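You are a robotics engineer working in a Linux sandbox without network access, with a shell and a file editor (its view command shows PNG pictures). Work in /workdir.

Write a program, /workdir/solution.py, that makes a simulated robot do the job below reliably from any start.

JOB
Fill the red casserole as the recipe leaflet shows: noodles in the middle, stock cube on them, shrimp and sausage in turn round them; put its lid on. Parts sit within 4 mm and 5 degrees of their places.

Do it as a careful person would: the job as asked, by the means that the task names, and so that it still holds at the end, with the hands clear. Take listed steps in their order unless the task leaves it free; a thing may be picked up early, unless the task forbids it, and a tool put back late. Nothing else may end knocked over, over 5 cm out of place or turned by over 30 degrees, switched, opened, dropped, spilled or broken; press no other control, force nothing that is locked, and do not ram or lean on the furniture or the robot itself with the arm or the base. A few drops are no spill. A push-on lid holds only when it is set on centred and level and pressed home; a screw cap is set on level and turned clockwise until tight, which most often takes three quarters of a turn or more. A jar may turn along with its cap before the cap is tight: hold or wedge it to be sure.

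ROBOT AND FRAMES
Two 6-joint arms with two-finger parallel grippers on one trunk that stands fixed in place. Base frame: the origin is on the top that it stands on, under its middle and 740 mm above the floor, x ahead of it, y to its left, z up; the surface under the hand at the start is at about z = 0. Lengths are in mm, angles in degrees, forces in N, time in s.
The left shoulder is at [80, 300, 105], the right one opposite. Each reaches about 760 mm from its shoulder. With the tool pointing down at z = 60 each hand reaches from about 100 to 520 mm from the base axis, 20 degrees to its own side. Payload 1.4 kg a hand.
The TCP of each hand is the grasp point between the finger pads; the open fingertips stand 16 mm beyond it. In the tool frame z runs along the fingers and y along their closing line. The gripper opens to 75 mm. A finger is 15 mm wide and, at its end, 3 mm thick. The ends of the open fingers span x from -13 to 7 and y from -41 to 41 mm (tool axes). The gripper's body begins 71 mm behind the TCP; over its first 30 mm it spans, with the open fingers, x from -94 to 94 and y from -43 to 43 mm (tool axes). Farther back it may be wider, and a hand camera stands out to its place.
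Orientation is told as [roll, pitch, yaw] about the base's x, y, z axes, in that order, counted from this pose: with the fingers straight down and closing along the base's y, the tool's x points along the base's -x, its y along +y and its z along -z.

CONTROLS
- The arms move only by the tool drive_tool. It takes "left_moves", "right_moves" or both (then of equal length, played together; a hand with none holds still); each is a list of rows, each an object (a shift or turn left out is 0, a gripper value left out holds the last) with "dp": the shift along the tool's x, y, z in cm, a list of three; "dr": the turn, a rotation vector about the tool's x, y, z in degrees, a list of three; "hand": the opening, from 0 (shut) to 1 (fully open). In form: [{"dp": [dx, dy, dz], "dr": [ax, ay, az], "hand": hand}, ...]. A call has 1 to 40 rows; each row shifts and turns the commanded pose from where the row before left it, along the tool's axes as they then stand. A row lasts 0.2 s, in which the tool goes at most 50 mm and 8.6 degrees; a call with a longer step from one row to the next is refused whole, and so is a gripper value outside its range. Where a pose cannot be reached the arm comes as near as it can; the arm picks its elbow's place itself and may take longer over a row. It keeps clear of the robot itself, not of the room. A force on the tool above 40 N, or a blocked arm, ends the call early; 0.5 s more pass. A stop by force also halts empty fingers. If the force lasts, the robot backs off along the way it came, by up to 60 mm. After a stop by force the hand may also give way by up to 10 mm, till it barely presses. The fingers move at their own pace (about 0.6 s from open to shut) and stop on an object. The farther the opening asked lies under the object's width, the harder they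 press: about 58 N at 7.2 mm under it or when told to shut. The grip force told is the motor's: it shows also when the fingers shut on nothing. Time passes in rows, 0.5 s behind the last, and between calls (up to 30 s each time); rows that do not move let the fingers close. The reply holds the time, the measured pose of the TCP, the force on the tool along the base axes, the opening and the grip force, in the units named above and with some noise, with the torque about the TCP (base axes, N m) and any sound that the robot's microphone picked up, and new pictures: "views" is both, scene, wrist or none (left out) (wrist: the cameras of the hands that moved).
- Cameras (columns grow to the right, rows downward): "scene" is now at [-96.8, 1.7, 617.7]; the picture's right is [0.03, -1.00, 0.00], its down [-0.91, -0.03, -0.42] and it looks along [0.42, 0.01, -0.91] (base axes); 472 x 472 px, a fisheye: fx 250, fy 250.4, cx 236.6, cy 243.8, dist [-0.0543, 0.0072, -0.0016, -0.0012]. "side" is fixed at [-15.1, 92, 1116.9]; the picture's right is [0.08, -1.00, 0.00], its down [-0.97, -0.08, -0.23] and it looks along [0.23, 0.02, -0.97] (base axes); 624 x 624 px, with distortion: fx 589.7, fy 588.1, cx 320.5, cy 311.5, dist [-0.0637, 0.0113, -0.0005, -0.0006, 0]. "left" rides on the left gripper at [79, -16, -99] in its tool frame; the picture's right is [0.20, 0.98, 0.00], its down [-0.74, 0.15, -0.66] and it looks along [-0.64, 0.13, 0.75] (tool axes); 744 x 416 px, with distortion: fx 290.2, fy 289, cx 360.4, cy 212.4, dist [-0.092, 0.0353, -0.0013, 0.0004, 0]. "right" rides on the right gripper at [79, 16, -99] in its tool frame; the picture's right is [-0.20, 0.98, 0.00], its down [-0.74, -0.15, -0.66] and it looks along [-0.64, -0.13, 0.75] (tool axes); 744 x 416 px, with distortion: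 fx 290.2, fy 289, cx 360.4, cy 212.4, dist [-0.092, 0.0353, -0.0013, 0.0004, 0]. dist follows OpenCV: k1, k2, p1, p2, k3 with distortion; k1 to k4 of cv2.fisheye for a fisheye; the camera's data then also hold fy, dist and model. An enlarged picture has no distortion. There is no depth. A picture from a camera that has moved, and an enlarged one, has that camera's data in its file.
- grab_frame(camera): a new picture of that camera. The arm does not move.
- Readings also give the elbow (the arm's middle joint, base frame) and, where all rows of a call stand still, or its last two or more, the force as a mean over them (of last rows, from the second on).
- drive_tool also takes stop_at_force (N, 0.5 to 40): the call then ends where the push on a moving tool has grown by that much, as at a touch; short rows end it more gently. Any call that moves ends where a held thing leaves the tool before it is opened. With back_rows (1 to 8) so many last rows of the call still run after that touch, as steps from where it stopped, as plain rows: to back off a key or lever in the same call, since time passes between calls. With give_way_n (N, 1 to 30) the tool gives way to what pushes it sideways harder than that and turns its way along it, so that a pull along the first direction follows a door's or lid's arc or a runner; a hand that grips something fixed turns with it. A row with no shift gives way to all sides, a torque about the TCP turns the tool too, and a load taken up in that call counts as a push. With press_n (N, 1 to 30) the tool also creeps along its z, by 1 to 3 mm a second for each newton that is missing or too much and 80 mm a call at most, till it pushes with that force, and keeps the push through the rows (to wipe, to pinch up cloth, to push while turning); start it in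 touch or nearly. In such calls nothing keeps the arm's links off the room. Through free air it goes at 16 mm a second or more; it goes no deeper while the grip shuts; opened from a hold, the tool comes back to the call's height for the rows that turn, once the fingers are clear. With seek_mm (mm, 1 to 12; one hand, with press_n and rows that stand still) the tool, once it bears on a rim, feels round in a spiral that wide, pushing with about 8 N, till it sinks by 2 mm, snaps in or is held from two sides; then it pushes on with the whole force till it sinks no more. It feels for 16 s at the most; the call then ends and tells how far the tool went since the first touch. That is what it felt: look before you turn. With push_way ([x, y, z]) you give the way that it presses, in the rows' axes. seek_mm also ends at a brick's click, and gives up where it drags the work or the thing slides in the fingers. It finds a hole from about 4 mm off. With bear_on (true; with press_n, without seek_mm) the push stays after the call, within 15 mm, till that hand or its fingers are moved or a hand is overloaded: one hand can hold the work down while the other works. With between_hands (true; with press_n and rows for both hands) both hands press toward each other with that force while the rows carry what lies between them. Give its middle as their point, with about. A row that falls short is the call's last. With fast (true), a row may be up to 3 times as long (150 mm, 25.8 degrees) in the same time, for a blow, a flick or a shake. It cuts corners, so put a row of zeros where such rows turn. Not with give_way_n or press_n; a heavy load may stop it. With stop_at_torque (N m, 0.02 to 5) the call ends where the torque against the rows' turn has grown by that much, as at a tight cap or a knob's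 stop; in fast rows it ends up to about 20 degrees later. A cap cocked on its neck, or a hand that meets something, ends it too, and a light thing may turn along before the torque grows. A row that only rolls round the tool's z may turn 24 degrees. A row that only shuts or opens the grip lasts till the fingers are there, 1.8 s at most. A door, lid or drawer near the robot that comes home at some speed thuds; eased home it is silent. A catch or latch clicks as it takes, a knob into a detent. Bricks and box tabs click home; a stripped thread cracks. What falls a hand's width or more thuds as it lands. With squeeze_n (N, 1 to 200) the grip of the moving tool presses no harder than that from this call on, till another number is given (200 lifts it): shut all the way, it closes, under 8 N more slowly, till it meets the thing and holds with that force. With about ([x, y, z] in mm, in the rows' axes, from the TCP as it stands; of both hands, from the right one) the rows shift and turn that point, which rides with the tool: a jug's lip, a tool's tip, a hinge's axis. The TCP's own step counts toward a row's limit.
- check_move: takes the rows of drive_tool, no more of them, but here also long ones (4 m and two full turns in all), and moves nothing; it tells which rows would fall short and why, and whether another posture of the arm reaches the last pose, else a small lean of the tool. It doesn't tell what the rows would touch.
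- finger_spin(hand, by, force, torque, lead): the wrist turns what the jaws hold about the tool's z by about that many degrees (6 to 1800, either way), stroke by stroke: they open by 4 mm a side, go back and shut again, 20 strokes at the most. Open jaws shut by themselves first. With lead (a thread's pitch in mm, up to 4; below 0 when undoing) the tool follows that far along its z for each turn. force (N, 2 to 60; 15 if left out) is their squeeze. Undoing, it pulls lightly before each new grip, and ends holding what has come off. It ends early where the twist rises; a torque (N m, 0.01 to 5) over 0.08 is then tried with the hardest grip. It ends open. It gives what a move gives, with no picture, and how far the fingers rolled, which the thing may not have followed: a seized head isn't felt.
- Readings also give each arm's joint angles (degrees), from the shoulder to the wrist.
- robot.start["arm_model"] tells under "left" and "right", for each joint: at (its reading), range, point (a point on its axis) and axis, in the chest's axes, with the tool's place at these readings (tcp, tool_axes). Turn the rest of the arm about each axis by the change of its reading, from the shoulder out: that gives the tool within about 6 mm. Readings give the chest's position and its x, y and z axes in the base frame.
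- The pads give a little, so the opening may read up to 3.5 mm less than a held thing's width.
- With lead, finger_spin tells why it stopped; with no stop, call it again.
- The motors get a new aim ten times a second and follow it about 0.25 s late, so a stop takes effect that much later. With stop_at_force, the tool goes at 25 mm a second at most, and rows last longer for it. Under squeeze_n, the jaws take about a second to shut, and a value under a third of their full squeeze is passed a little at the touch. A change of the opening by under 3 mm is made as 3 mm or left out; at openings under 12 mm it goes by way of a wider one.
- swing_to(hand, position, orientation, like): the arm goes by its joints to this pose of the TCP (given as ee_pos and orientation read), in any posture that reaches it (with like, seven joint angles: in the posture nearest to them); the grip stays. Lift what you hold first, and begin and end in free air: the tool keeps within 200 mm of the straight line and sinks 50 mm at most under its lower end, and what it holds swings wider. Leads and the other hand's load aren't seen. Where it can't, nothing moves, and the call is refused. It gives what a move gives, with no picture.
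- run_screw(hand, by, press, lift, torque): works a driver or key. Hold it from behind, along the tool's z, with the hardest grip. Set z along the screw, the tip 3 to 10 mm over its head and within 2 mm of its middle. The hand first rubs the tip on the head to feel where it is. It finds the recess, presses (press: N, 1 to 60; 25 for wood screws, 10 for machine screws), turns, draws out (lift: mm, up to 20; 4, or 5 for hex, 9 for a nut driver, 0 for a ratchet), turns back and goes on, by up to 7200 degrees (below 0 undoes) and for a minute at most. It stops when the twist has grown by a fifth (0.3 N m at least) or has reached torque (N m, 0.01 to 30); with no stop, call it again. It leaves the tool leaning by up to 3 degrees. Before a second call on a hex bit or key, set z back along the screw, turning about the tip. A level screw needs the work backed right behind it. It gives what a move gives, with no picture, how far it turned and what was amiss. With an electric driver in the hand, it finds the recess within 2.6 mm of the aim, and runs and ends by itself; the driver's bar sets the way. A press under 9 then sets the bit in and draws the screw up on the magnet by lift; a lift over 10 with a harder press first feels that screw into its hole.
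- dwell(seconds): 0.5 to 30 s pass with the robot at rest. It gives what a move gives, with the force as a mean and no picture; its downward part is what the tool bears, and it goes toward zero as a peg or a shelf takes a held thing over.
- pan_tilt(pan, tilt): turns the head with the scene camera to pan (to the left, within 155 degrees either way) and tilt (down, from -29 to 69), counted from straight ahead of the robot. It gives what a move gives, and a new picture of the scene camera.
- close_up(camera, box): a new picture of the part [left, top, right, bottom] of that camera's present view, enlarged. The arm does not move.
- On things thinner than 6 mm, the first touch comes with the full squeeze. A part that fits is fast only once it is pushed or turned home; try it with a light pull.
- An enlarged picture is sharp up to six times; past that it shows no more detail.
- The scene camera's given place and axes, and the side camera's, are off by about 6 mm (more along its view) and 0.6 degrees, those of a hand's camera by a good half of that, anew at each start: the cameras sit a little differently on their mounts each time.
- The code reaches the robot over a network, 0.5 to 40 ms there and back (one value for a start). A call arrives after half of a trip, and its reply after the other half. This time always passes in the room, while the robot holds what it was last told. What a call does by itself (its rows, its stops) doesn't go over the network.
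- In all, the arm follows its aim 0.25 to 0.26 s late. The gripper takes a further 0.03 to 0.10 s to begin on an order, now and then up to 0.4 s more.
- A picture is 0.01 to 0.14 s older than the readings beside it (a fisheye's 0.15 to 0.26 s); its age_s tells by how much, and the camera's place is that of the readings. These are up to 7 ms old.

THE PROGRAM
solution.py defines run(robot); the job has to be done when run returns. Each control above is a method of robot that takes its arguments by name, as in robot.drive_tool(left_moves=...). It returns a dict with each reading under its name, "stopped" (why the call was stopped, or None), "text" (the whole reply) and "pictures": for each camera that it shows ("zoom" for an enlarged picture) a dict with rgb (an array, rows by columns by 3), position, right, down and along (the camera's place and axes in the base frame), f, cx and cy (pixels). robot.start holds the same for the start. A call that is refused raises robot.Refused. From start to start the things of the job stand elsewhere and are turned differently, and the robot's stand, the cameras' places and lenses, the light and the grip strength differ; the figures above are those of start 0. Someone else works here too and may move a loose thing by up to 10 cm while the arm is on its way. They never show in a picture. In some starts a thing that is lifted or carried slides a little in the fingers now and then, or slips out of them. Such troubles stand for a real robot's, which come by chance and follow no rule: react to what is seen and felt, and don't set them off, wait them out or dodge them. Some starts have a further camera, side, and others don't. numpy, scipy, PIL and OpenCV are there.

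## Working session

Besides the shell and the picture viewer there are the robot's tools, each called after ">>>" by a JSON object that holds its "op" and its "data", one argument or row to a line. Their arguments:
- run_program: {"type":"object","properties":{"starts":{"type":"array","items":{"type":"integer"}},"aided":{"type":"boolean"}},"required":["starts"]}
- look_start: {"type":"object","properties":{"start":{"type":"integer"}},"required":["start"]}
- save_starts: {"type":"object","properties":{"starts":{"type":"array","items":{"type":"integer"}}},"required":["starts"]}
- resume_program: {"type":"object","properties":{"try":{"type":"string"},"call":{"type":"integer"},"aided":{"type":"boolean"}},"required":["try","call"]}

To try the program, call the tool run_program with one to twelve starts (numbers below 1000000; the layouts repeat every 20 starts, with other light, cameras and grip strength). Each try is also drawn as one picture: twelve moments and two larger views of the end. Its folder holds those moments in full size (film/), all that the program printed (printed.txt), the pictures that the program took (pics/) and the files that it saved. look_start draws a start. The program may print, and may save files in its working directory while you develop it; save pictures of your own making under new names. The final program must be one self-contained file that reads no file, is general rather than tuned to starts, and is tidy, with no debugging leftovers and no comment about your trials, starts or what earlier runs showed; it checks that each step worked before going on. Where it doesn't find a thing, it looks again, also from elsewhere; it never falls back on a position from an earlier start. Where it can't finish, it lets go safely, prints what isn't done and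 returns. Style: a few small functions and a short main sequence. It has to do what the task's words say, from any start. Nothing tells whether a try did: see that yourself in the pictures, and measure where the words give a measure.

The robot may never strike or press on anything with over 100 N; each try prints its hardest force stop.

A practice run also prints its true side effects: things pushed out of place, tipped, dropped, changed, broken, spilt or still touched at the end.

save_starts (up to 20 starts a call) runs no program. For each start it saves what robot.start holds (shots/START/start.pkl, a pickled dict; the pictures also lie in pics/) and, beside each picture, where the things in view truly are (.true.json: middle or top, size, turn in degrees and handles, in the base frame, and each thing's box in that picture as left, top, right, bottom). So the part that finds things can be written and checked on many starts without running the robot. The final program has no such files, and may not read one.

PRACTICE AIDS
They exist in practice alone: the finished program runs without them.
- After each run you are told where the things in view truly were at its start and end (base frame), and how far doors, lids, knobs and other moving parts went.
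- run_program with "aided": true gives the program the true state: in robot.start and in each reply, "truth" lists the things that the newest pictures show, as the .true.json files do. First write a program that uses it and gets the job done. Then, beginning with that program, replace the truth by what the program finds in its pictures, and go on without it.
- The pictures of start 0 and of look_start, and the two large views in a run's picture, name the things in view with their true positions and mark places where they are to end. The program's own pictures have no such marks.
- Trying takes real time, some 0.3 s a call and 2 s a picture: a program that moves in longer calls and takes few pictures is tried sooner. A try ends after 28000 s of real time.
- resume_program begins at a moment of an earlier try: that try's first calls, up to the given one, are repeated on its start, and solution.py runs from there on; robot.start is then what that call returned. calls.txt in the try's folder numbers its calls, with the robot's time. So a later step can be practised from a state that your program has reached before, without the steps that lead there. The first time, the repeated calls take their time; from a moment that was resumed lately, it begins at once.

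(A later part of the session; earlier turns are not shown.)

```bash
cd /workdir && cat src/f_plan.py src/g_scene.py
```

```text
# ---------------------------------------------------------------- planning

TRAVEL_Z = 125.0
HOVER = 28.0
TAKING_GAP, LEAVING_GAP = 5.5, 3.5     # between each finger and the thing
TOUCHING = 70                          # the cost of a grasp at which the hand has no room left
STAND = [Solid(shift(), (45, 45, 700), 45)] + [
    Solid(shift(60, y, z), (radius, radius, half), radius)
    for y in (300, -300) for radius, z, half in ((68, 25, 25), (80, 90, 40), (62, 175, 45))]


def hand_points(arm, opening):
    """Points on the gripper in the tool's axes, and the room that each is given for what is not known exactly."""
    points = list(grid((-94, -60, -26, 7), (-43, 0, 43), (-66, -100))) + [(40, 0, -95)]
    points += list(apply(arm.mount, grid((-11, 11), (-11, 11), (0, -22))))
    points += list(np.vstack([circle(32, z, 8) for z in (-135, -180)]) - [44, 0, 0])
    for side, rise in product((1, -1), (0, 6, 13, 20, 28, 36, 44, 52, 60, 68, 75)):
        outer = opening / 2 + np.interp(rise, (0, 28, 75), (3, 5.5, 23))
        back = np.interp(rise, (0, 53, 71), (-6, -52, -94))
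        points += [(x, side * outer, 16 - rise) for x in np.linspace(back, 7, 3)]
    points = np.array(points)
    return points, np.interp(-points[:, 2], (0, 55, 66), (0, 1, 6))


def casserole_distance(pot, points):
    local = apply(inv(pot), points)
    z = np.minimum(local[..., 2], RIM_Z)
    radius = norm(local[..., :2], axis=-1)
    beside = np.maximum(np.interp(z, (FLOOR_Z, RIM_Z), (101, 106.5)) - radius, radius - 113)
    return np.where(local[..., 2] > RIM_Z, np.hypot(np.maximum(beside, 0), local[..., 2] - z), beside)


def room_to(solids, poses, hand, margin):
    points = apply(poses, hand)
    room = np.full(points.shape[:-2], 20.)
    for solid in solids:
        near = (solid.distance(poses[..., :3, 3]) < 230) & (points[..., 2].min(-1) < solid.corners()[:, 2].max() + 20)
        if near.any():
            room[near] = np.minimum(room[near], (solid.distance(points[near]) - margin).min(-1))
    return room


def clearance(arm, scene, poses, opening, without=None):
    """The least room round the hand at each pose. The fingertips may come close to what things stand on."""
    hand, margin = hand_points(arm, opening)
    points = apply(poses, hand)
    as_read = np.nan_to_num(forward(arm.origin, inverse(arm.shoulder, poses) - arm.flaws[2]))
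    solids = scene.fixtures() + [thing.solid for thing in scene.things if thing is not without]
    wrist = apply(poses, [[-44, 0, -166]])[..., 0, :2] - arm.shoulder[:2, 3]
    return np.min([(np.minimum(casserole_distance(scene.pot, points), points[..., 2] + 4) - margin).min(-1),
                   room_to(solids, poses, hand, margin), room_to(STAND, as_read, hand, margin),
                   norm(wrist, axis=-1) - 110], axis=0)


def raised(poses, height):
    """The poses drawn back upward within the plane of the fingers."""
    closing = poses[..., :3, 1]
    way = [0, 0, 1] - closing * closing[..., 2:]
    return shift(*np.moveaxis(way / way[..., 2:] * np.asarray(height)[..., None], -1, 0)) @ poses


def within_reach(arm, poses):
    """Tips the tool outward about its grasp point wherever the arm cannot hold it as asked."""
    poses = poses.copy()
    for _ in range(25):
        short = arm.spare(inverse(arm.shoulder, poses)) < 0
        if not short.any():
            break
        x, y, z = poses[short][:, :3, 3].T
        pivot = shift(x, y, z) @ turn('z', np.degrees(np.arctan2(y - arm.origin[1, 3], x - arm.origin[0, 3])))
        poses[short] = pivot @ turn('y', -2) @ inv(pivot) @ poses[short]
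    return poses


def column(arm, pose, top=TRAVEL_Z):
    """The joint angles on the way from a pose straight up."""
    heights = np.linspace(0, max(top - pose[2, 3], 0), 9)
    return inverse(arm.shoulder, within_reach(arm, raised(np.array([pose] * 9), heights)))


def travel(arm, scene, goal, step=40):
    """Goes over everything to the given joint angles, drawn in at either end where the way is not free."""
    def drawn_in(joints):
        return np.r_[joints[0], -10, 85, np.clip(joints[1:4].sum() - 75, 40, 84), joints[4:]]

    def route(corners):
        path = np.vstack([np.linspace(a, b, 8)[1:] for a, b in zip(corners, corners[1:])])
        poses = forward(arm.shoulder, path)
        poses[:, 2, 3] = np.maximum(poses[:, 2, 3], min(TRAVEL_Z, poses[-1, 2, 3], arm.pose[2, 3]))
        poses = within_reach(arm, poses)
        path = inverse(arm.shoulder, poses)
        room = clearance(arm, scene, poses[:-1], arm.opening).min() if arm.spare(path).min() > -3 else -99
        return min(room, 15), path

    start = arm.joints
    ways = ([], [drawn_in(start)], [drawn_in(goal)], [drawn_in(start), drawn_in(goal)])
    room, path = max((route([start, *way, goal]) for way in ways), key=lambda option: option[0])
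    if room < 0:
        raise Trouble(f'the {arm.name} arm has no free way')
    arm.follow(path, step)


def rise(arm, scene, top=TRAVEL_Z):
    if arm.pose[2, 3] < top - 8:
        arm.follow(column(arm, arm.pose, top)[1:], 14)


def park(arm, scene):
    if np.abs(arm.joints - arm.parked).max() > 9:
        rise(arm, scene)
        travel(arm, scene, arm.parked)


@dataclass(eq=False)
class Grasp:
    pose: np.ndarray     # of the tool in the thing's axes
    width: float
    cost: float = 0


@cache
def grasps(kind, rough=False):
    """Ways to hold a thing: the fingers close across it and are tipped about the closing line."""
    options = []
    yaws = kind.grip_yaws + kind.rough_yaws * rough
    leans = (0, -8, 8) if kind is SAUSAGE else (0,)
    for yaw, tilt, lean in product(yaws, (0, -12, 12, -20, 20, -28, 28, -34, -41, -47), leans):
        points = apply(turn('z', -yaw), np.vstack(kind.pieces))
        low, high = points[:, 1].min(), points[:, 1].max()
        width = min(high - low, 75 - 2 * TAKING_GAP)
        middle = (points[points[:, 1] < low + .7].mean(0) + points[points[:, 1] > high - .7].mean(0)) / 2
        hand = turn('x', lean) @ turn('y', 180 + tilt) @ shift(x=4 * np.sin(np.radians(tilt)))
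        foot = apply(hand, grid((-6, 7), (-width / 2 - 4, width / 2 + 4), (16,)))[:, 2].min()
        back = (kind.tip_gap - kind.half[2] - foot) / hand[2, 2]
        pose = turn('z', yaw) @ shift(middle[0], (low + high) / 2) @ hand @ shift(z=back)
        askew = abs((yaw + 45) % 90 - 45)
        options.append(Grasp(pose, width, (tilt / 20) ** 2 + abs(lean) * .7 + askew / 5 + 8 * (yaw in kind.rough_yaws)))
    return options


def grasp_costs(arm, scene, frames, options, gap, thing):
    """How awkward each grasp is at each of the thing's frames, with the fingers `gap` off its sides."""
    poses = frames[:, None] @ np.array([grasp.pose for grasp in options])
    level_up_to = 60 if thing and thing.kind is KNOB else HOVER / 2
    spare = np.minimum(*(arm.spare(inverse(arm.shoulder, raised(poses, height))) for height in (0, level_up_to)))
    costs = np.full(spare.shape, np.inf)
    for width in {round(grasp.width) for grasp in options}:
        live = (spare > 1) & (poses[..., 2, 2] < -.6) & [round(grasp.width) == width for grasp in options]
        if live.any():
            ladder = within_reach(arm, np.array([raised(poses[live], height) for height in (0, HOVER, 60, 95)]))
            room = clearance(arm, scene, ladder, width + 2 * gap, thing)
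            free = (arm.spare(inverse(arm.shoulder, ladder)).min(0) >= 0) & (room[1:].min(0) > 0) & (room[0] > -9)
            costs[live] = np.where(free, 40 * np.exp(-room.min(0) / 2.5) + 6 * np.exp(-spare[live] / 4), np.inf)
    return costs + (slant(poses @ DOWN) / 40) ** 2


def overhead(arm, scene, point, distances=(230, 260, 300), bearings=(25, 0)):
    """The cost of the posture that shows a point most nearly from above, and that posture."""
    oblique, spin, distance, bearing = grid(range(-30, 50, 5), range(-90, 91, 30), distances, bearings).T
    swing = np.degrees(np.arctan2(point[1] - arm.origin[1, 3], point[0] - arm.origin[0, 3]))
    sight = shift(*point) @ turn('z', swing) @ turn('y', 180 - oblique) @ turn('z', spin) @ shift(z=-distance)
    poses = sight @ turn('y', bearing) @ turn('x', 7 * arm.side) @ shift(*-arm.lens[:3, 3])
    joints = inverse(arm.shoulder, poses)
    good = (arm.spare(joints) > 2) & (poses[:, 2, 3] > TRAVEL_Z - 15)
    good[good] = clearance(arm, scene, poses[good], 75) > 12
    costs = np.where(good, np.abs(oblique) + distance / 20 + np.abs(spin) / 15 - bearing / 2 + 12, np.inf)
    return costs.min(), joints[costs.argmin()]


@dataclass(eq=False)
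class Move:
    cost: float
    thing: Thing
    arm: Arm
    frame: np.ndarray    # the thing's pose, turned as the grasp takes it
    grasp: Grasp
    goal: np.ndarray     # where that frame is to be set down


@dataclass(eq=False)
class Load:
    thing: Thing
    hold: np.ndarray     # its pose in the tool's axes
    width: float
    origin: np.ndarray   # where it was taken from


def best_move(arm, scene, thing, goals, onward=0, rough=False):
    """The least awkward way for an arm to take a thing to one of some goals, each with a further cost."""
    options, frames = grasps(thing.kind, rough), thing.pose @ alike(thing.kind)
    taking = grasp_costs(arm, scene, frames, options, TAKING_GAP, thing) + [grasp.cost for grasp in options]
    tools = frames[:, None] @ np.array([grasp.pose for grasp in options])
    for tool in thing.failed:
        taking += 6 + 25 * ((tools[..., :3, :3] * tool[:3, :3]).sum((2, 3)) > 2.85)
    order = taking.min(0).argsort()[:np.clip(np.isfinite(taking.min(0)).sum(), 1, 60)]
    options, taking = [options[number] for number in order], taking[:, order]
    leaving = grasp_costs(arm, scene, goals, options, LEAVING_GAP, thing) + np.reshape(onward, (-1, 1))
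    costs = taking.min(0) + leaving.min(0)
    best = costs.argmin()
    cost = costs[best] + overhead(arm, scene, thing.middle)[0] / 8 + 10 * (1 - thing.quality)
    return Move(cost, thing, arm, frames[taking[:, best].argmin()], options[best], goals[leaving[:, best].argmin()])


def free_spots(scene, thing, count=4):
    """Roomy places on the board or the table, neither too near the robot nor too far, as poses of their ground."""
    points = grid(range(150, 460, 15), np.arange(-130, 330, 15) + scene.board[1, 3], (10,))
    solids = STAND + scene.walls + [other.solid for other in scene.things if other is not thing]
    solids += [Solid(pose, (radius, radius, 99), radius) for pose, radius in ((scene.pot, 140), (scene.lid, 120))]
    room = np.min([solid.distance(points) for solid in solids], axis=0) - max(thing.kind.half)
    off_edge = np.abs(Solid(scene.board, BOARD[:2] + (999,)).distance(points)) - max(thing.kind.half)
    worth = np.minimum(room, 35) + 3 * np.minimum(off_edge - 8, 0) - norm(points[:, :2] - [290, -20], axis=1) / 12
    spots = []
    for _ in range(count):
        best = points[np.where(room > 8, worth, worth - 999).argmax()]
        spots.append(shift(*best[:2], scene.ground(best, thing.kind)))
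        worth = worth - 999 * (norm(points - best, axis=1) < 60)
    return np.array(spots)


def resting(kind, spots, tipped=0):
    """The poses, by spot and in twelve turns, of a thing that is tipped about its y and just touches the ground."""
    lowest = apply(turn('y', tipped), np.vstack(kind.pieces))[:, 2].min() if tipped else -kind.half[2]
    return spots[:, None] @ turn('z', np.arange(0, 360, 30)) @ shift(z=-lowest) @ turn('y', tipped)


def detours(arms, movers, scene, thing, goals):
    """Moves to a free spot, from which the thing is easier to take on; a fallen thing is stood up there if it can be."""
    kind, spots = thing.kind, free_spots(scene, thing)
    options, frames = grasps(kind.family), resting(kind.family, spots).reshape(-1, 4, 4)
    onward = np.min([(grasp_costs(arm, scene, frames, options, TAKING_GAP, thing)
                      + grasp_costs(arm, scene, goals, options, LEAVING_GAP, thing).min(0)).min(1)
                     for arm in arms], axis=0).reshape(len(spots), -1, 12 // np.gcd(12, kind.family.turns))
    onward = np.broadcast_to(onward.min((1, 2) if kind.upright else 1, keepdims=True), onward.shape).ravel()
    ways = ((-64, 15), (64, 15), (-56, 30), (56, 30), (0, 70)) if kind.upright else ((0, 15),)
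    stops = np.vstack([resting(kind, spots, tipped).reshape(-1, 4, 4) for tipped, _ in ways])
    costs = np.concatenate([onward + cost for _, cost in ways])
    return [best_move(arm, scene, thing, stops, costs, rough=True) for arm in movers]


def choose_move(arms, movers, scene, things, goals):
    """The best move of one of the things by one of the movers: straight to a goal if that is easy, else a detour."""
    moves = [best_move(arm, scene, thing, goals) for thing in things for arm in movers if not thing.kind.upright]
    if min((move.cost for move in moves), default=np.inf) > 45 and things[0].kind is not KNOB:
        moves += [move for thing in things for move in detours(arms, movers, scene, thing, goals)]
    move = min(moves, key=lambda option: option.cost)
    if move.cost == np.inf:
        raise Trouble(f'the {move.thing.kind.name} is out of reach')
    return move


# ---------------------------------------------------------------- the survey by the head's camera

PLAN = np.stack(np.meshgrid(np.arange(-100, 900, 2.), np.arange(-750, 850, 2.), 0, indexing='ij'), -1)[:, :, 0]
BOARD = (150, 100, 4.5)
CASSEROLE = lathe((108, 0), (115, RIM_Z))


def from_above(view, image, z):
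    return np.nan_to_num(view.sample(image, PLAN + [0, 0, z]))


def paleness(view):
    """0 on the wooden table, 1 on what is white, grey or black."""
    blue = view.logs @ np.float32([0, -1, 1])
    table = view.sample(blue, PLAN[20:140:4, 200:600:4])
    return np.clip((blue - np.nanpercentile(table, 30)) / .1 - .4, 0, 1)


def locate(*looks, yaws=(0,)):
    """The pose at which some plan views best show their patterns of 1 and -1."""
    offsets = np.arange(-190, 191, 2)
    local = grid(offsets, offsets, [0]).reshape(len(offsets), -1, 3)
    options = []
    for yaw in yaws:
        scores = 0
        for plan, pattern in looks:
            template = np.float32(pattern(apply(turn('z', -yaw), local)))
            template /= np.where(template > 0, (template > 0).sum(), (template < 0).sum())
            scores += cv2.filter2D(plan, -1, template, borderType=cv2.BORDER_CONSTANT)
        _, score, _, (column, row) = cv2.minMaxLoc(scores)
        options.append((score, shift(*PLAN[row, column]) @ turn('z', yaw)))
    return max(options, key=lambda option: option[0])[1]


def ring(radius, width):
    def pattern(points):
        inward = radius - norm(points, axis=-1)
        return 1. * (np.abs(inward) < width / 2) - ((inward > width) & (inward < width + 20))
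    return pattern


def dot(points):
    radius = norm(points, axis=-1)
    return 1. * (radius < 13) - ((radius > 24) & (radius < 50))


def slab(points):
    distance = Solid(shift(), BOARD[:2] + (99,)).distance(points)
    return 1. * ((distance < 0) & (distance > -25)) - ((distance > 0) & (distance < 14))


def find_casserole(wide, look):
    """The casserole's pose from its red rim and its handles."""
    pot = locate((from_above(wide, np.clip(wide.warmth / .2, 0, 1), RIM_Z), ring(RIM_RADIUS, 6)))
    view = look(apply(pot, circle(160, RIM_Z)))
    spins = turn('z', np.arange(-180, 0, 2))
    darkness = np.nanmean(view.sample(handle_image(view), apply(pot @ spins, handle_marks()[0])), axis=1)
    pot, marks = fit_casserole(view, pot @ spins[np.nanargmax(darkness)], 10, [10, 10, 6, .4, .4, 4])
    if marks.shape[1] < 60:
        raise Trouble('the casserole is not in sight')
    return pot


def find_leaflets(wide, pot, board):
    """The leaning leaflets and the wall, from where the bare table ends, and the wall's x."""
    plain, pale = from_above(wide, np.abs(wide.warmth) < .05, 0) > .5, from_above(wide, paleness(wide), 0) > .5
    wood, paper = np.uint8(plain & ~pale), plain & pale
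    _, labels, stats, _ = cv2.connectedComponentsWithStats(cv2.morphologyEx(wood, cv2.MORPH_OPEN, np.ones((4, 4))))
    x, y = PLAN[:, 0, 0], PLAN[0, :, 1]
    far = (((labels > 0) & (stats[labels, cv2.CC_STAT_AREA] > 700)) * x[:, None]).max(0)
    foot = np.percentile(far[np.abs(y - pot[1, 3]) < 170], 80)
    gap = (paper[(x > foot + 8) & (x < foot + 24)].mean(0) < .4) & (np.abs(y - board[1, 3]) < 190)
    gap = cv2.morphologyEx(np.uint8(gap), cv2.MORPH_OPEN, np.ones((25, 1))).ravel() > 0
    if not gap.any():
        return [leaning(foot, -900, 900)], foot
    wall = np.percentile(far[gap], 70)
    return [leaning(foot, y[gap].max(), 900), leaning(foot, -900, y[gap].min()),
            Solid(shift(wall + 50), (50, 900, 400))], wall


def leaning(foot, right, left):
    return Solid(shift(foot, (right + left) / 2) @ turn('y', 27.5) @ shift(60, 0, 153), (60, (left - right) / 2, 153))


class Scene:
    """Where everything is. Heights count from what the casserole stands on."""

    def __init__(self, robot):
        self.robot = robot
        self.head = camera_pose(robot.pan_tilt(pan=0, tilt=55)['pictures']['scene'])
        self.correction, self.things = np.eye(4), []
        wide = self.look()
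        seen = find_casserole(wide, self.look)
        self.correction = shift(z=-seen[2, 3])
        self.pot = levelled(self.correction @ seen)
        wide = self.look()
        self.find_board_and_lid(wide)
        self.walls, self.depth = find_leaflets(wide, self.pot, self.board)
        unsurveyed = self.board[1, 3] - 500, self.lid[1, 3] + 350
        self.walls += [Solid(shift(500, y), (370, 200, height)) for y, height in zip(unsurveyed, (170, 100))]

    def look(self, points=None):
        picture = close_up(self.robot, 'scene', self.correction @ self.head, points)
        return View(picture, self.correction @ camera_pose(picture))

    def find_board_and_lid(self, wide):
        pale, dark = paleness(wide), np.clip(-wide.contrast([1, 0, 0]) / .6 - .3, 0, 1)
        self.board = locate((from_above(wide, pale * (dark < .15), 9), slab), yaws=range(-12, 13, 2))
        self.lid = locate((from_above(wide, np.maximum(pale, np.minimum(2 * dark, 1)), 12), ring(LID_RADIUS - 5, 9)),
                          (from_above(wide, dark, KNOB_Z), dot))

    def inside(self, point):
        return norm(point[:2] - self.pot[:2, 3]) < RIM_RADIUS

    def contents(self):
        return [thing for thing in self.things if self.inside(thing.middle)]

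    def ground(self, point, kind):
        """The height of what a thing at this point stands on."""
        if kind is KNOB:
            return KNOB_Z - KNOB.half[2] + SEAT_Z * (norm(point[:2] - self.pot[:2, 3]) < 2 * RIM_RADIUS - 30)
        if self.inside(point):
            below = [thing.solid.distance([[*point[:2], thing.middle[2]]]) < 3
                     for thing in self.contents() if thing.kind is NOODLES and kind is not NOODLES]
            return FLOOR_Z + 2 * NOODLES.half[2] * any(below)
        beyond_board = Solid(self.board, BOARD[:2] + (999,)).distance([point])[0]
        return BOARD[2] * (int(beyond_board < 0) + int(beyond_board < .7 * min(kind.half[:2])))

    def unhidden(self, view, thing):
        """The view without the parts in which other things or the casserole's wall may hide a thing."""
        blocks = [shape for other in self.things for shape in other.shapes(1.5)
                  if other is not thing and other.middle[2] + other.kind.half[2] > thing.middle[2]]
        if not self.inside(thing.middle):
            blocks.append(apply(self.pot, CASSEROLE))
        elif not self.inside(view.pose[:3, 3]) and thing.middle[2] < RIM_Z:
            view.clear &= view.silhouette([apply(self.pot, circle(RIM_RADIUS - 5, RIM_Z))])
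        view.clear &= ~view.silhouette(blocks)
        return view

    def fixtures(self):
        """What the hand keeps clear of, besides the loose things and the casserole's wall."""
        handles = [Solid(self.pot @ shift(0, y, HANDLE_Z), (37, 21, 6), 10) for y in (131, -131)]
        return self.walls + handles + [Solid(self.board, BOARD[:2] + (5,)),
                                       Solid(self.lid, (LID_RADIUS, LID_RADIUS, 32), LID_RADIUS)]

    def scan(self, y, known):
        """Adds the things on a strip of the table to those known."""
        for near in (60, (self.depth - 20) / 2):
            view = self.look(grid((near, near + (self.depth + 20) / 2), (y - 190, y + 190), (15,)))
            hidden = [wall.corners() for wall in self.walls] + [apply(self.pot, CASSEROLE)]
            hidden += [shape for thing in known for shape in thing.shapes(2)]
            found = find_things(view, view.clear & ~view.silhouette(hidden), self.ground)
            known = known + [thing for thing in found if view.shows(np.vstack(thing.shapes(8))).all()]
        return known

    def follow_casserole(self, wide):
        """Notes where the casserole is now; tells whether it has been moved."""
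        pot = levelled(find_casserole(wide, self.look))
        pot = min(pot @ turn('z', [0, 180]), key=lambda pose: difference(pose, self.pot)[1]) @ shift(z=-pot[2, 3])
        if np.less(difference(pot, self.pot), (3, 2)).all():
            return False
        for thing in self.contents():
            thing.pose = pot @ inv(self.pot) @ thing.pose
        self.pot = pot
        return True

    def survey(self):
        """Finds the things on the table anew; those that have not moved keep what the hands have learnt of them."""
        wide, contents = self.look(), self.contents()
        self.follow_casserole(wide)
        self.find_board_and_lid(wide)
        found = []
        for y in self.board[1, 3] + np.array([-45, 250, 530, -200]):
            found = self.scan(y, found)
            families = [thing.kind.family for thing in found + contents]
            if all(families.count(kind) >= len(places) for kind, places in RECIPE):
                break
        for number, thing in enumerate(found):
            thing.surveyed = thing.pose
            for old in self.things:
                if old.kind.family is thing.kind.family and old.surveyed is not None:
                    if norm((old.surveyed - thing.pose)[:2, 3]) < 2.5:
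                        found[number] = old
        self.things = found + contents
```

```bash
cd /workdir && cat src/h_moves.py src/i_main.py src/z_debug.py
```

```text
# ---------------------------------------------------------------- handling

def around(point, radius):
    return point + grid((-radius, radius), (-radius, radius), (-radius / 3, radius / 3))


def look_down(arm, scene, point, radius, distances=(230, 260, 300)):
    cost, joints = overhead(arm, scene, point, distances)
    if cost == np.inf:
        raise Trouble(f'the {arm.name} hand has no view from above')
    rise(arm, scene)
    if arm.opening < 70:
        arm.grip(75)
    travel(arm, scene, joints)
    return arm.look(around(point, radius))


def hover(arm, scene, tool, opening):
    """Brings the hand, opened as far as given, to just above a tool pose, unless the robot's body is in the way."""
    path = column(arm, raised(tool, HOVER))
    rise(arm, scene)
    travel(arm, scene, path[-1])
    if not arm.allowed(column(arm, tool)[::-2], opening):
        return False
    arm.grip(opening)
    arm.follow(path[-2::-1], 14)
    arm.settle(raised(tool, HOVER), 2)
    return True


def descend(arm, tool):
    arm.line(raised(tool, 5))
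    arm.settle(raised(tool, 3), 2)
    return arm.settle(tool)


def size_up(arm, scene, thing):
    """Looks down on a thing, and corrects its pose and those of its neighbours."""
    view = look_down(arm, scene, thing.middle, max(thing.kind.half) + 40)
    before = thing.middle
    starts = guesses(view, thing.kind.family, before, 16, scene.ground)
    kind, pose, quality = recognise([view], [(thing.kind, thing.pose)] + starts)
    print('  size', kind.name, (pose[:3, 3] - before).round(1), round(quality, 2))  # DEBUG
    if quality < .4:
        raise Trouble(f'the {kind.name} is not where it was')
    thing.kind, thing.pose, thing.quality = kind, pose, quality
    for other in scene.things:
        if other is not thing and norm(other.middle - before) < 100 and not scene.inside(other.middle):
            guess = shift(*(thing.middle - before)[:2]) @ other.pose
            pose, quality = fit_thing([view], other.kind, guess, [6, 6, .5, .2, .2, 10], 9)
            if quality > .5:
                other.pose = pose
    return view


def reach_for(arms, scene, move, goals):
    """Brings the hand over a thing, measures it from two sides and plans anew until the plan holds."""
    arm, thing = move.arm, move.thing
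    top = size_up(arm, scene, thing)
    for _ in range(5):
        move = choose_move(arms, [arm], scene, [thing], goals)
        if not hover(arm, scene, move.frame @ move.grasp.pose, move.grasp.width + 2 * TAKING_GAP):
            print('  not allowed')  # DEBUG
            thing.failed.append(move.frame @ move.grasp.pose)
            continue
        near = arm.look(around(thing.middle, max(thing.kind.half) + 16))
        views, planned = [scene.unhidden(view, thing) for view in (top, near)], thing.kind
        others = [guess for guess in guesses(top, planned.family, thing.middle, 5, scene.ground)
                  if guess[0] is not planned]
        kind, pose, quality = recognise(views, [(planned, thing.pose)] + others)
        frame = nearest_alike(kind, pose, move.frame)
        print('  hover', kind.name, bool(kind.upright), untwist(inv(move.frame) @ frame).round(1), 'tilt', slant(pose).round(), 'q', round(quality, 2), 'cost', round(move.cost), 'tool', slant(move.frame @ move.grasp.pose @ DOWN).round())  # DEBUG
        if quality < .4:
            raise Trouble(f'the {kind.name} is not where it was')
        thing.kind, thing.pose = kind, pose
        if kind is planned and np.less(difference(frame, move.frame), (6, 8)).all():
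            if grasp_costs(arm, scene, frame[None], [move.grasp], TAKING_GAP, thing).min() < TOUCHING:
                return replace(move, frame=frame)
    raise Trouble(f'the fingers have no room beside the {thing.kind.name}')


def take(scene, move):
    """Grips the thing below the hand and checks the grip."""
    arm, thing, grasp = move.arm, move.thing, move.grasp
    left = descend(arm, move.frame @ grasp.pose)
    arm.grip(0, squeeze_n=thing.kind.squeeze)
    print('  grip', round(arm.opening, 1), 'of', round(grasp.width, 1), 'left', round(left, 1))  # DEBUG
    if not 2 * min(thing.kind.half[:2]) - 7 < arm.opening < grasp.width + 3:
        arm.grip(grasp.width + 2 * TAKING_GAP)
        raise Trouble(f'the fingers missed the {thing.kind.name}')
    hold = inv(arm.pose) @ move.frame
    hold[1, 3] = inv(grasp.pose)[1, 3]
    arm.load = Load(thing, hold, arm.opening, move.frame)
    scene.things = [other for other in scene.things if other is not thing]


def check_load(arm):
    """Looks at how the thing sits in the fingers."""
    load = arm.load
    if arm.opening < load.width - 9:
        raise Trouble(f'the {load.thing.kind.name} has slipped out')
    guess = arm.pose @ load.hold
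    view = arm.look(around(guess[:3, 3], max(load.thing.kind.half) + 16))
    pose, quality = fit_thing([view], load.thing.kind, arm.pose @ load.hold, [3, 3, 2, 4, 4, 3], 7)
    print('  held', untwist(inv(load.hold) @ inv(arm.pose) @ pose).round(1), round(quality, 2), round(arm.opening, 1))  # DEBUG
    if quality > .4:
        load.hold = inv(arm.pose) @ pose


def local_error(view, scene):
    """How the casserole seems shifted from where the hand is: what the arm's model still gets wrong there."""
    pot, marks = fit_casserole(view, scene.pot, 6, [2, 2, 1, .3, .3, .3])
    loose, more = fit_casserole(view, scene.pot, 14, [10, 10, 3, .5, .5, 3])
    print('  ring', untwist(inv(scene.pot) @ pot).round(1), marks.shape[1], untwist(inv(scene.pot) @ loose).round(1), more.shape[1])  # DEBUG
    if more.shape[1] > 1.3 * marks.shape[1] + 10:
        raise Trouble('the casserole has been moved')
    return pot @ inv(scene.pot)


def set_down(arm, scene, goal):
    """Carries the load to a pose and lets go of it there."""
    load, kind = arm.load, arm.load.thing.kind
    top = TRAVEL_Z + 40 * (kind is KNOB)
    rise(arm, scene, top)
    travel(arm, scene, column(arm, goal @ inv(load.hold), top)[-1], 25)
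    check_load(arm)
    error = local_error(arm.look(), scene) if scene.inside(goal[:3, 3]) else np.eye(4)
    if grasp_costs(arm, scene, goal[None], [Grasp(inv(load.hold), load.width)], 0, None).min() > TOUCHING:
        raise Trouble(f'the {kind.name} sits too badly in the fingers')
    tool = shift(z=.5) @ error @ goal @ inv(load.hold)
    arm.follow(column(arm, raised(tool, HOVER / 2), top)[-2::-1], 12)
    left = descend(arm, tool)
    print('  down, left', round(left, 1), untwist(inv(goal) @ inv(error) @ arm.pose @ load.hold).round(1))  # DEBUG
    NOTE('down', arm, goal, error, load)  # DEBUG
    let_go(arm, scene)
    scene.things.append(Thing(kind, goal))


def let_go(arm, scene):
    arm.load = None
    arm.grip(min(arm.opening + 2 * LEAVING_GAP + 1, 75))
    arm.line(raised(arm.pose, HOVER / 2), 8)
    rise(arm, scene)


def put_aside(arm, scene):
    """Sets the load down on a free spot, or else where it was taken from."""
    load = arm.load
    goals = np.array([load.origin])
    if load.thing.kind is not KNOB:
        goals = np.vstack([resting(load.thing.kind, free_spots(scene, load.thing)).reshape(-1, 4, 4), goals])
    costs = grasp_costs(arm, scene, goals, [Grasp(inv(load.hold), load.width)], LEAVING_GAP, None)
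    tool = shift(z=1) @ (goals[costs.argmin()] if costs.min() < TOUCHING else load.origin) @ inv(load.hold)
    top = TRAVEL_Z + 40 * (load.thing.kind is KNOB)
    path = column(arm, tool, top)
    rise(arm, scene, top)
    travel(arm, scene, path[-1], 25)
    arm.follow(path[-2::-1], 10)
    let_go(arm, scene)


def clear_away(arms, scene):
    """Frees the hands, whatever they were doing, and parks them."""
    for arm, _ in product(arms, range(3)):
        try:
            if arm.load and arm.opening > 8:
                put_aside(arm, scene)
            arm.load = None
            park(arm, scene)
        except Trouble as trouble:
            print('While clearing away:', trouble)


def transfer(arms, scene, things, goals):
    """Takes one of the things to one of the goals, or nearer to that; gives the arm that did it."""
    move = choose_move(arms, arms, scene, things, goals)
    print(' move', move.thing.kind.name, move.thing.middle.round(), move.arm.name, round(move.cost), '->', move.goal[:3, 3].round(), slant(move.goal).round())  # DEBUG
    for arm in arms:
        if arm is not move.arm:
            park(arm, scene)
    try:
        move = reach_for(arms, scene, move, goals)
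        take(scene, move)
    except Trouble:
        move.thing.failed.append(move.frame @ move.grasp.pose)
        raise
    set_down(move.arm, scene, move.goal)
    return move


def push_home(arms, scene, thing, place):
    """Pushes a noodle block into its place with the shut fingers, where it sticks out most; tells whether it could."""
    now = inv(place) @ nearest_alike(NOODLES, thing.pose, place)
    faces = [turn('z', yaw) @ shift(along, depth) for yaw, depth, alongs in
             ((90, 23, (-30, 0, 30)), (-90, 23, (-30, 0, 30)), (0, 45, (0,)), (180, 45, (0,))) for along in alongs]
    proud = np.array([(inv(face) @ now @ face)[1, 3] for face in faces])
    worth = proud * [1.3 if min(np.abs(face[:2, 3])) < 1 else 1 for face in faces]
    for number in np.argsort(-worth)[:3]:
        end = place @ faces[number] @ shift(y=FINGER_BACK)
        frames = end @ shift(y=proud[number] + 4) @ alike(BLADE)
        costs = np.array([grasp_costs(arm, scene, frames, grasps(BLADE), 0, None) for arm in arms])
        if proud[number] > 1 and costs.min() < TOUCHING:
            which, way, tilt = np.unravel_index(costs.argmin(), costs.shape)
            arm, blade = arms[which], alike(BLADE)[way] @ grasps(BLADE)[tilt].pose
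            print(' push', arm.name, faces[number][:2, 3].round(), proud[number].round(1), costs.min().round())  # DEBUG
            park(arms[which - 1], scene) if len(arms) > 1 else None
            start = frames[way] @ grasps(BLADE)[tilt].pose
            hover(arm, scene, start, 0)
            descend(arm, start)
            arm.line(end @ shift(y=1.2) @ blade, 3)
            arm.settle(end @ blade)
            arm.line(start, 6)
            rise(arm, scene)
            thing.pose = place @ faces[number] @ shift(y=-proud[number]) @ inv(faces[number]) @ now
            return arm
    return None


def inspect(arms, scene, last=None):
    """Looks into the casserole, from a second side if need be, and notes where the things in it are."""
    middle, expected = scene.pot[:3, 3], scene.contents()
    costs = {arm: overhead(arm, scene, middle, (330,))[0] + 10 * (arm is not last) for arm in arms}
    found = []
    for arm, distance in zip(sorted(arms, key=costs.get)[:1] * 2, (330, 280)):
        for other in arms:
            if other is not arm:
                park(other, scene)
        view = look_down(arm, scene, middle, 105, (distance,))
        view.pose = inv(local_error(view, scene)) @ view.pose
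        for thing in [thing for thing in expected if thing not in found]:
            pose, quality = fit_thing([view], thing.kind, thing.pose, [4, 4, .4, .3, .3, 6], 7)
            if quality > .5:
                thing.pose, thing.quality = pose, quality
                found.append(thing)
        if len(found) < len(expected) or last is None:
            free = view.silhouette([apply(scene.pot, circle(RIM_RADIUS - 6, RIM_Z))]) & view.clear
            free &= ~view.silhouette([shape for thing in found for shape in thing.shapes(2)])
            found += find_things(view, free, scene.ground)
        if len(found) >= len(expected):
            break
    scene.things = [thing for thing in scene.things if thing not in expected] + found


# ---------------------------------------------------------------- the job

def misfit(thing, place):
    """How far a thing is from a place, as a share of what the job allows."""
    offset = inv(place) @ nearest_alike(thing.kind, thing.pose, place)
    askew = 0 if thing.kind is SAUSAGE else abs(heading(offset))
    return max(norm(offset[:2, 3]) / 4, askew / 5, slant(offset) / 10, 9 * bool(thing.kind.upright))


def open_step(scene, limits):
    """The first kind in the recipe that is not yet in place: the numbers of its open places, and the things for them."""
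    for kind, places in RECIPE:
        spare, numbers = [thing for thing in scene.things if thing.kind.family is kind], []
        for number, place in enumerate(scene.pot @ places):
            good = [thing for thing in spare if misfit(thing, place) < limits[kind, number]]
            if good:
                spare.remove(good[0])
                limits[kind, number] = max(limits[kind, number], .8)
            else:
                numbers.append(number)
        if numbers:
            return kind, numbers, spare
    return None


def fill_one(arms, scene, limits, kind, numbers, spare):
    """Puts right a thing that lies wrongly in the casserole, or else fetches the next one."""
    places = scene.pot @ dict(RECIPE)[kind][numbers]
    strays = [thing for thing in spare if scene.inside(thing.middle)]
    noodles_in = sum(thing.kind is NOODLES for thing in scene.contents())
    if not spare:
        raise Trouble(f'no {kind.name} is to be seen')
    if strays:
        thing, nearest = min(product(strays, range(len(places))), key=lambda pair: misfit(pair[0], places[pair[1]]))
        spare, places = [thing], places[[nearest]]
        limits[kind, numbers[nearest]] += .06
        pusher = kind is NOODLES and noodles_in > 1 and misfit(thing, places[0]) < 4 and push_home(arms, scene, thing, places[0])
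        if pusher:
            return inspect(arms, scene, pusher)
    if kind is NOODLES and noodles_in > len(strays[:1]):
        places = shift(*(places[:, :3, 3] - scene.pot[:3, 3]).T * [[.38], [.38], [0]]) @ places
    move = transfer(arms, scene, spare, np.vstack(places[:, None] @ alike(kind)))
    if strays or scene.inside(move.goal[:3, 3]):
        inspect(arms, scene, move.arm)


def fill(arms, scene):
    limits = {(kind, number): .6 for kind, places in RECIPE for number in range(len(places))}
    troubles, unsure = 0, False
    for _ in range(50):
        try:
            step = open_step(scene, limits)
            if unsure or not scene.things or step and not any(scene.inside(thing.middle) for thing in step[2]):
                clear_away(arms, scene)
                scene.survey()
                if unsure:
                    inspect(arms, scene)
                unsure, step = False, open_step(scene, limits)
            print(' '.join(f'{t.kind.name[:2]}{min(misfit(t, p) for p in scene.pot @ dict(RECIPE)[t.kind.family]):.2f}' for t in scene.contents()))  # DEBUG
            if not step:
                return
            fill_one(arms, scene, limits, *step)
        except Trouble as trouble:
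            print('Looking again:', trouble)
            troubles, unsure = troubles + 1, True
            if troubles > 14:
                raise
    raise Trouble('the parts did not all come to their places')


def put_lid_on(arms, scene):
    for _ in range(5):
        try:
            clear_away(arms, scene)
            scene.survey()
            knob = Thing(KNOB, scene.lid @ shift(z=KNOB_Z))
            seat = scene.pot @ shift(z=SEAT_Z + KNOB_Z)
            arm = transfer(arms, scene, [knob], seat @ alike(KNOB)).arm
            view = look_down(arm, scene, seat[:3, 3], 125)
            print(fit_thing([view], KNOB, seat, [6, 6, 3, .3, .3, 1]))
            return
        except Trouble as trouble:
            print('Looking again:', trouble)
    raise Trouble('the lid is not on')


def calibrated(arms, scene):
    """The arms that could be calibrated, each in a time in which the casserole stood still."""
    ready = []
    for arm, _ in product(arms, range(3)):
        if arm not in ready:
            try:
                calibrate(arm, scene)
                ready.append(arm)
            except Trouble as trouble:
                print('Looking again:', trouble)
            clear_away(arms, scene)
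            if scene.follow_casserole(scene.look()) and arm in ready:
                ready.remove(arm)
            if arm not in ready:
                arm.flaws = FLAWS.copy()
    if not ready:
        raise Trouble('no arm could be calibrated')
    return ready


def run(robot):
    arms, scene = [Arm(robot, 'left'), Arm(robot, 'right')], None
    try:
        for arm in arms:
            arm.follow([arm.parked * [0, 1, 1, 1, 1, 1], arm.parked])
        scene = Scene(robot)
        ready = calibrated(arms, scene)
        fill(ready, scene)
        put_lid_on(ready, scene)
        print('The casserole is filled and its lid is on.')
    except (Trouble, robot.Refused) as trouble:
        print('Not done:', trouble)
    if scene:
        clear_away(arms, scene)


# ---------------------------------------------------------------- DEBUG harness
import builtins, pickle, sys, time, traceback
np.set_printoptions(precision=1, suppress=True, linewidth=200)
CALLS, NOTES = [], []
def NOTE(tag, arm, goal, error, load):
    NOTES.append(dict(n=STATE['n'], tag=tag, arm=arm.name, tool=arm.pose, goal=goal, error=error, hold=load.hold, kind=load.thing.kind.name))
LOG, STATE = [], dict(n=0, clock=0, scene=None, truth=None)
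def print(*a):
    builtins.print(f"[{STATE['n']} {STATE['clock']:.0f}]", *a)
class Spy:
    def __init__(s, robot): s.r = robot; s.start = robot.start; s.Refused = robot.Refused
    def __getattr__(s, name):
        def f(**k):
            STATE['n'] += 1
            r = getattr(s.r, name)(**k)
            STATE['clock'] = r.get('clock', STATE['clock'])
            if name == 'close_up': STATE['truth'] = r.get('truth')
            CALLS.append((STATE['n'], name, STATE['clock'], r.get('truth'), {x: r.get(x) for x in ('left_opening', 'right_opening', 'left_force', 'right_force')}))
            return r
        return f
def _log(view, **more):
    sc = STATE['scene']; names = [f.name for f in traceback.extract_stack()[-6:-2]]
    kd = lambda k: (k.name, bool(k.upright))
    LOG.append(dict(n=STATE['n'], by=names, pose=view.pose, focal=view.focal, centre=view.centre, truth=STATE['truth'], pot=getattr(sc, 'pot', None),
                    board=getattr(sc, 'board', None), lid=getattr(sc, 'lid', None), things=[(kd(t.kind), t.pose) for t in sc.things], **more))
    return view
_look, _slook, _run = Arm.look, Scene.look, run
def look(self, points=None):
    v = _look(self, points)
    return _log(v, arm=self.name, tool=self.pose, opening=self.opening, at=None if points is None else points.mean(0), motors=self.motors, flaws=self.flaws.copy(), mount=self.mount,
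                load=self.load and ((self.load.thing.kind.name, bool(self.load.thing.kind.upright)), self.load.hold))
def slook(self, points=None):
    STATE['scene'] = self
    return _log(_slook(self, points), arm=None)
Arm.look, Scene.look = look, slook
def run(robot):
    try:
        _run(Spy(robot))
    except Exception:
        builtins.print(traceback.format_exc())
    print('cpu', round(time.process_time()), 'pot', STATE['scene'].pot[:3, 3], heading(STATE['scene'].pot))
    pickle.dump(LOG, open('log.pkl', 'wb')); pickle.dump((CALLS, NOTES), open('calls.pkl', 'wb'))
```

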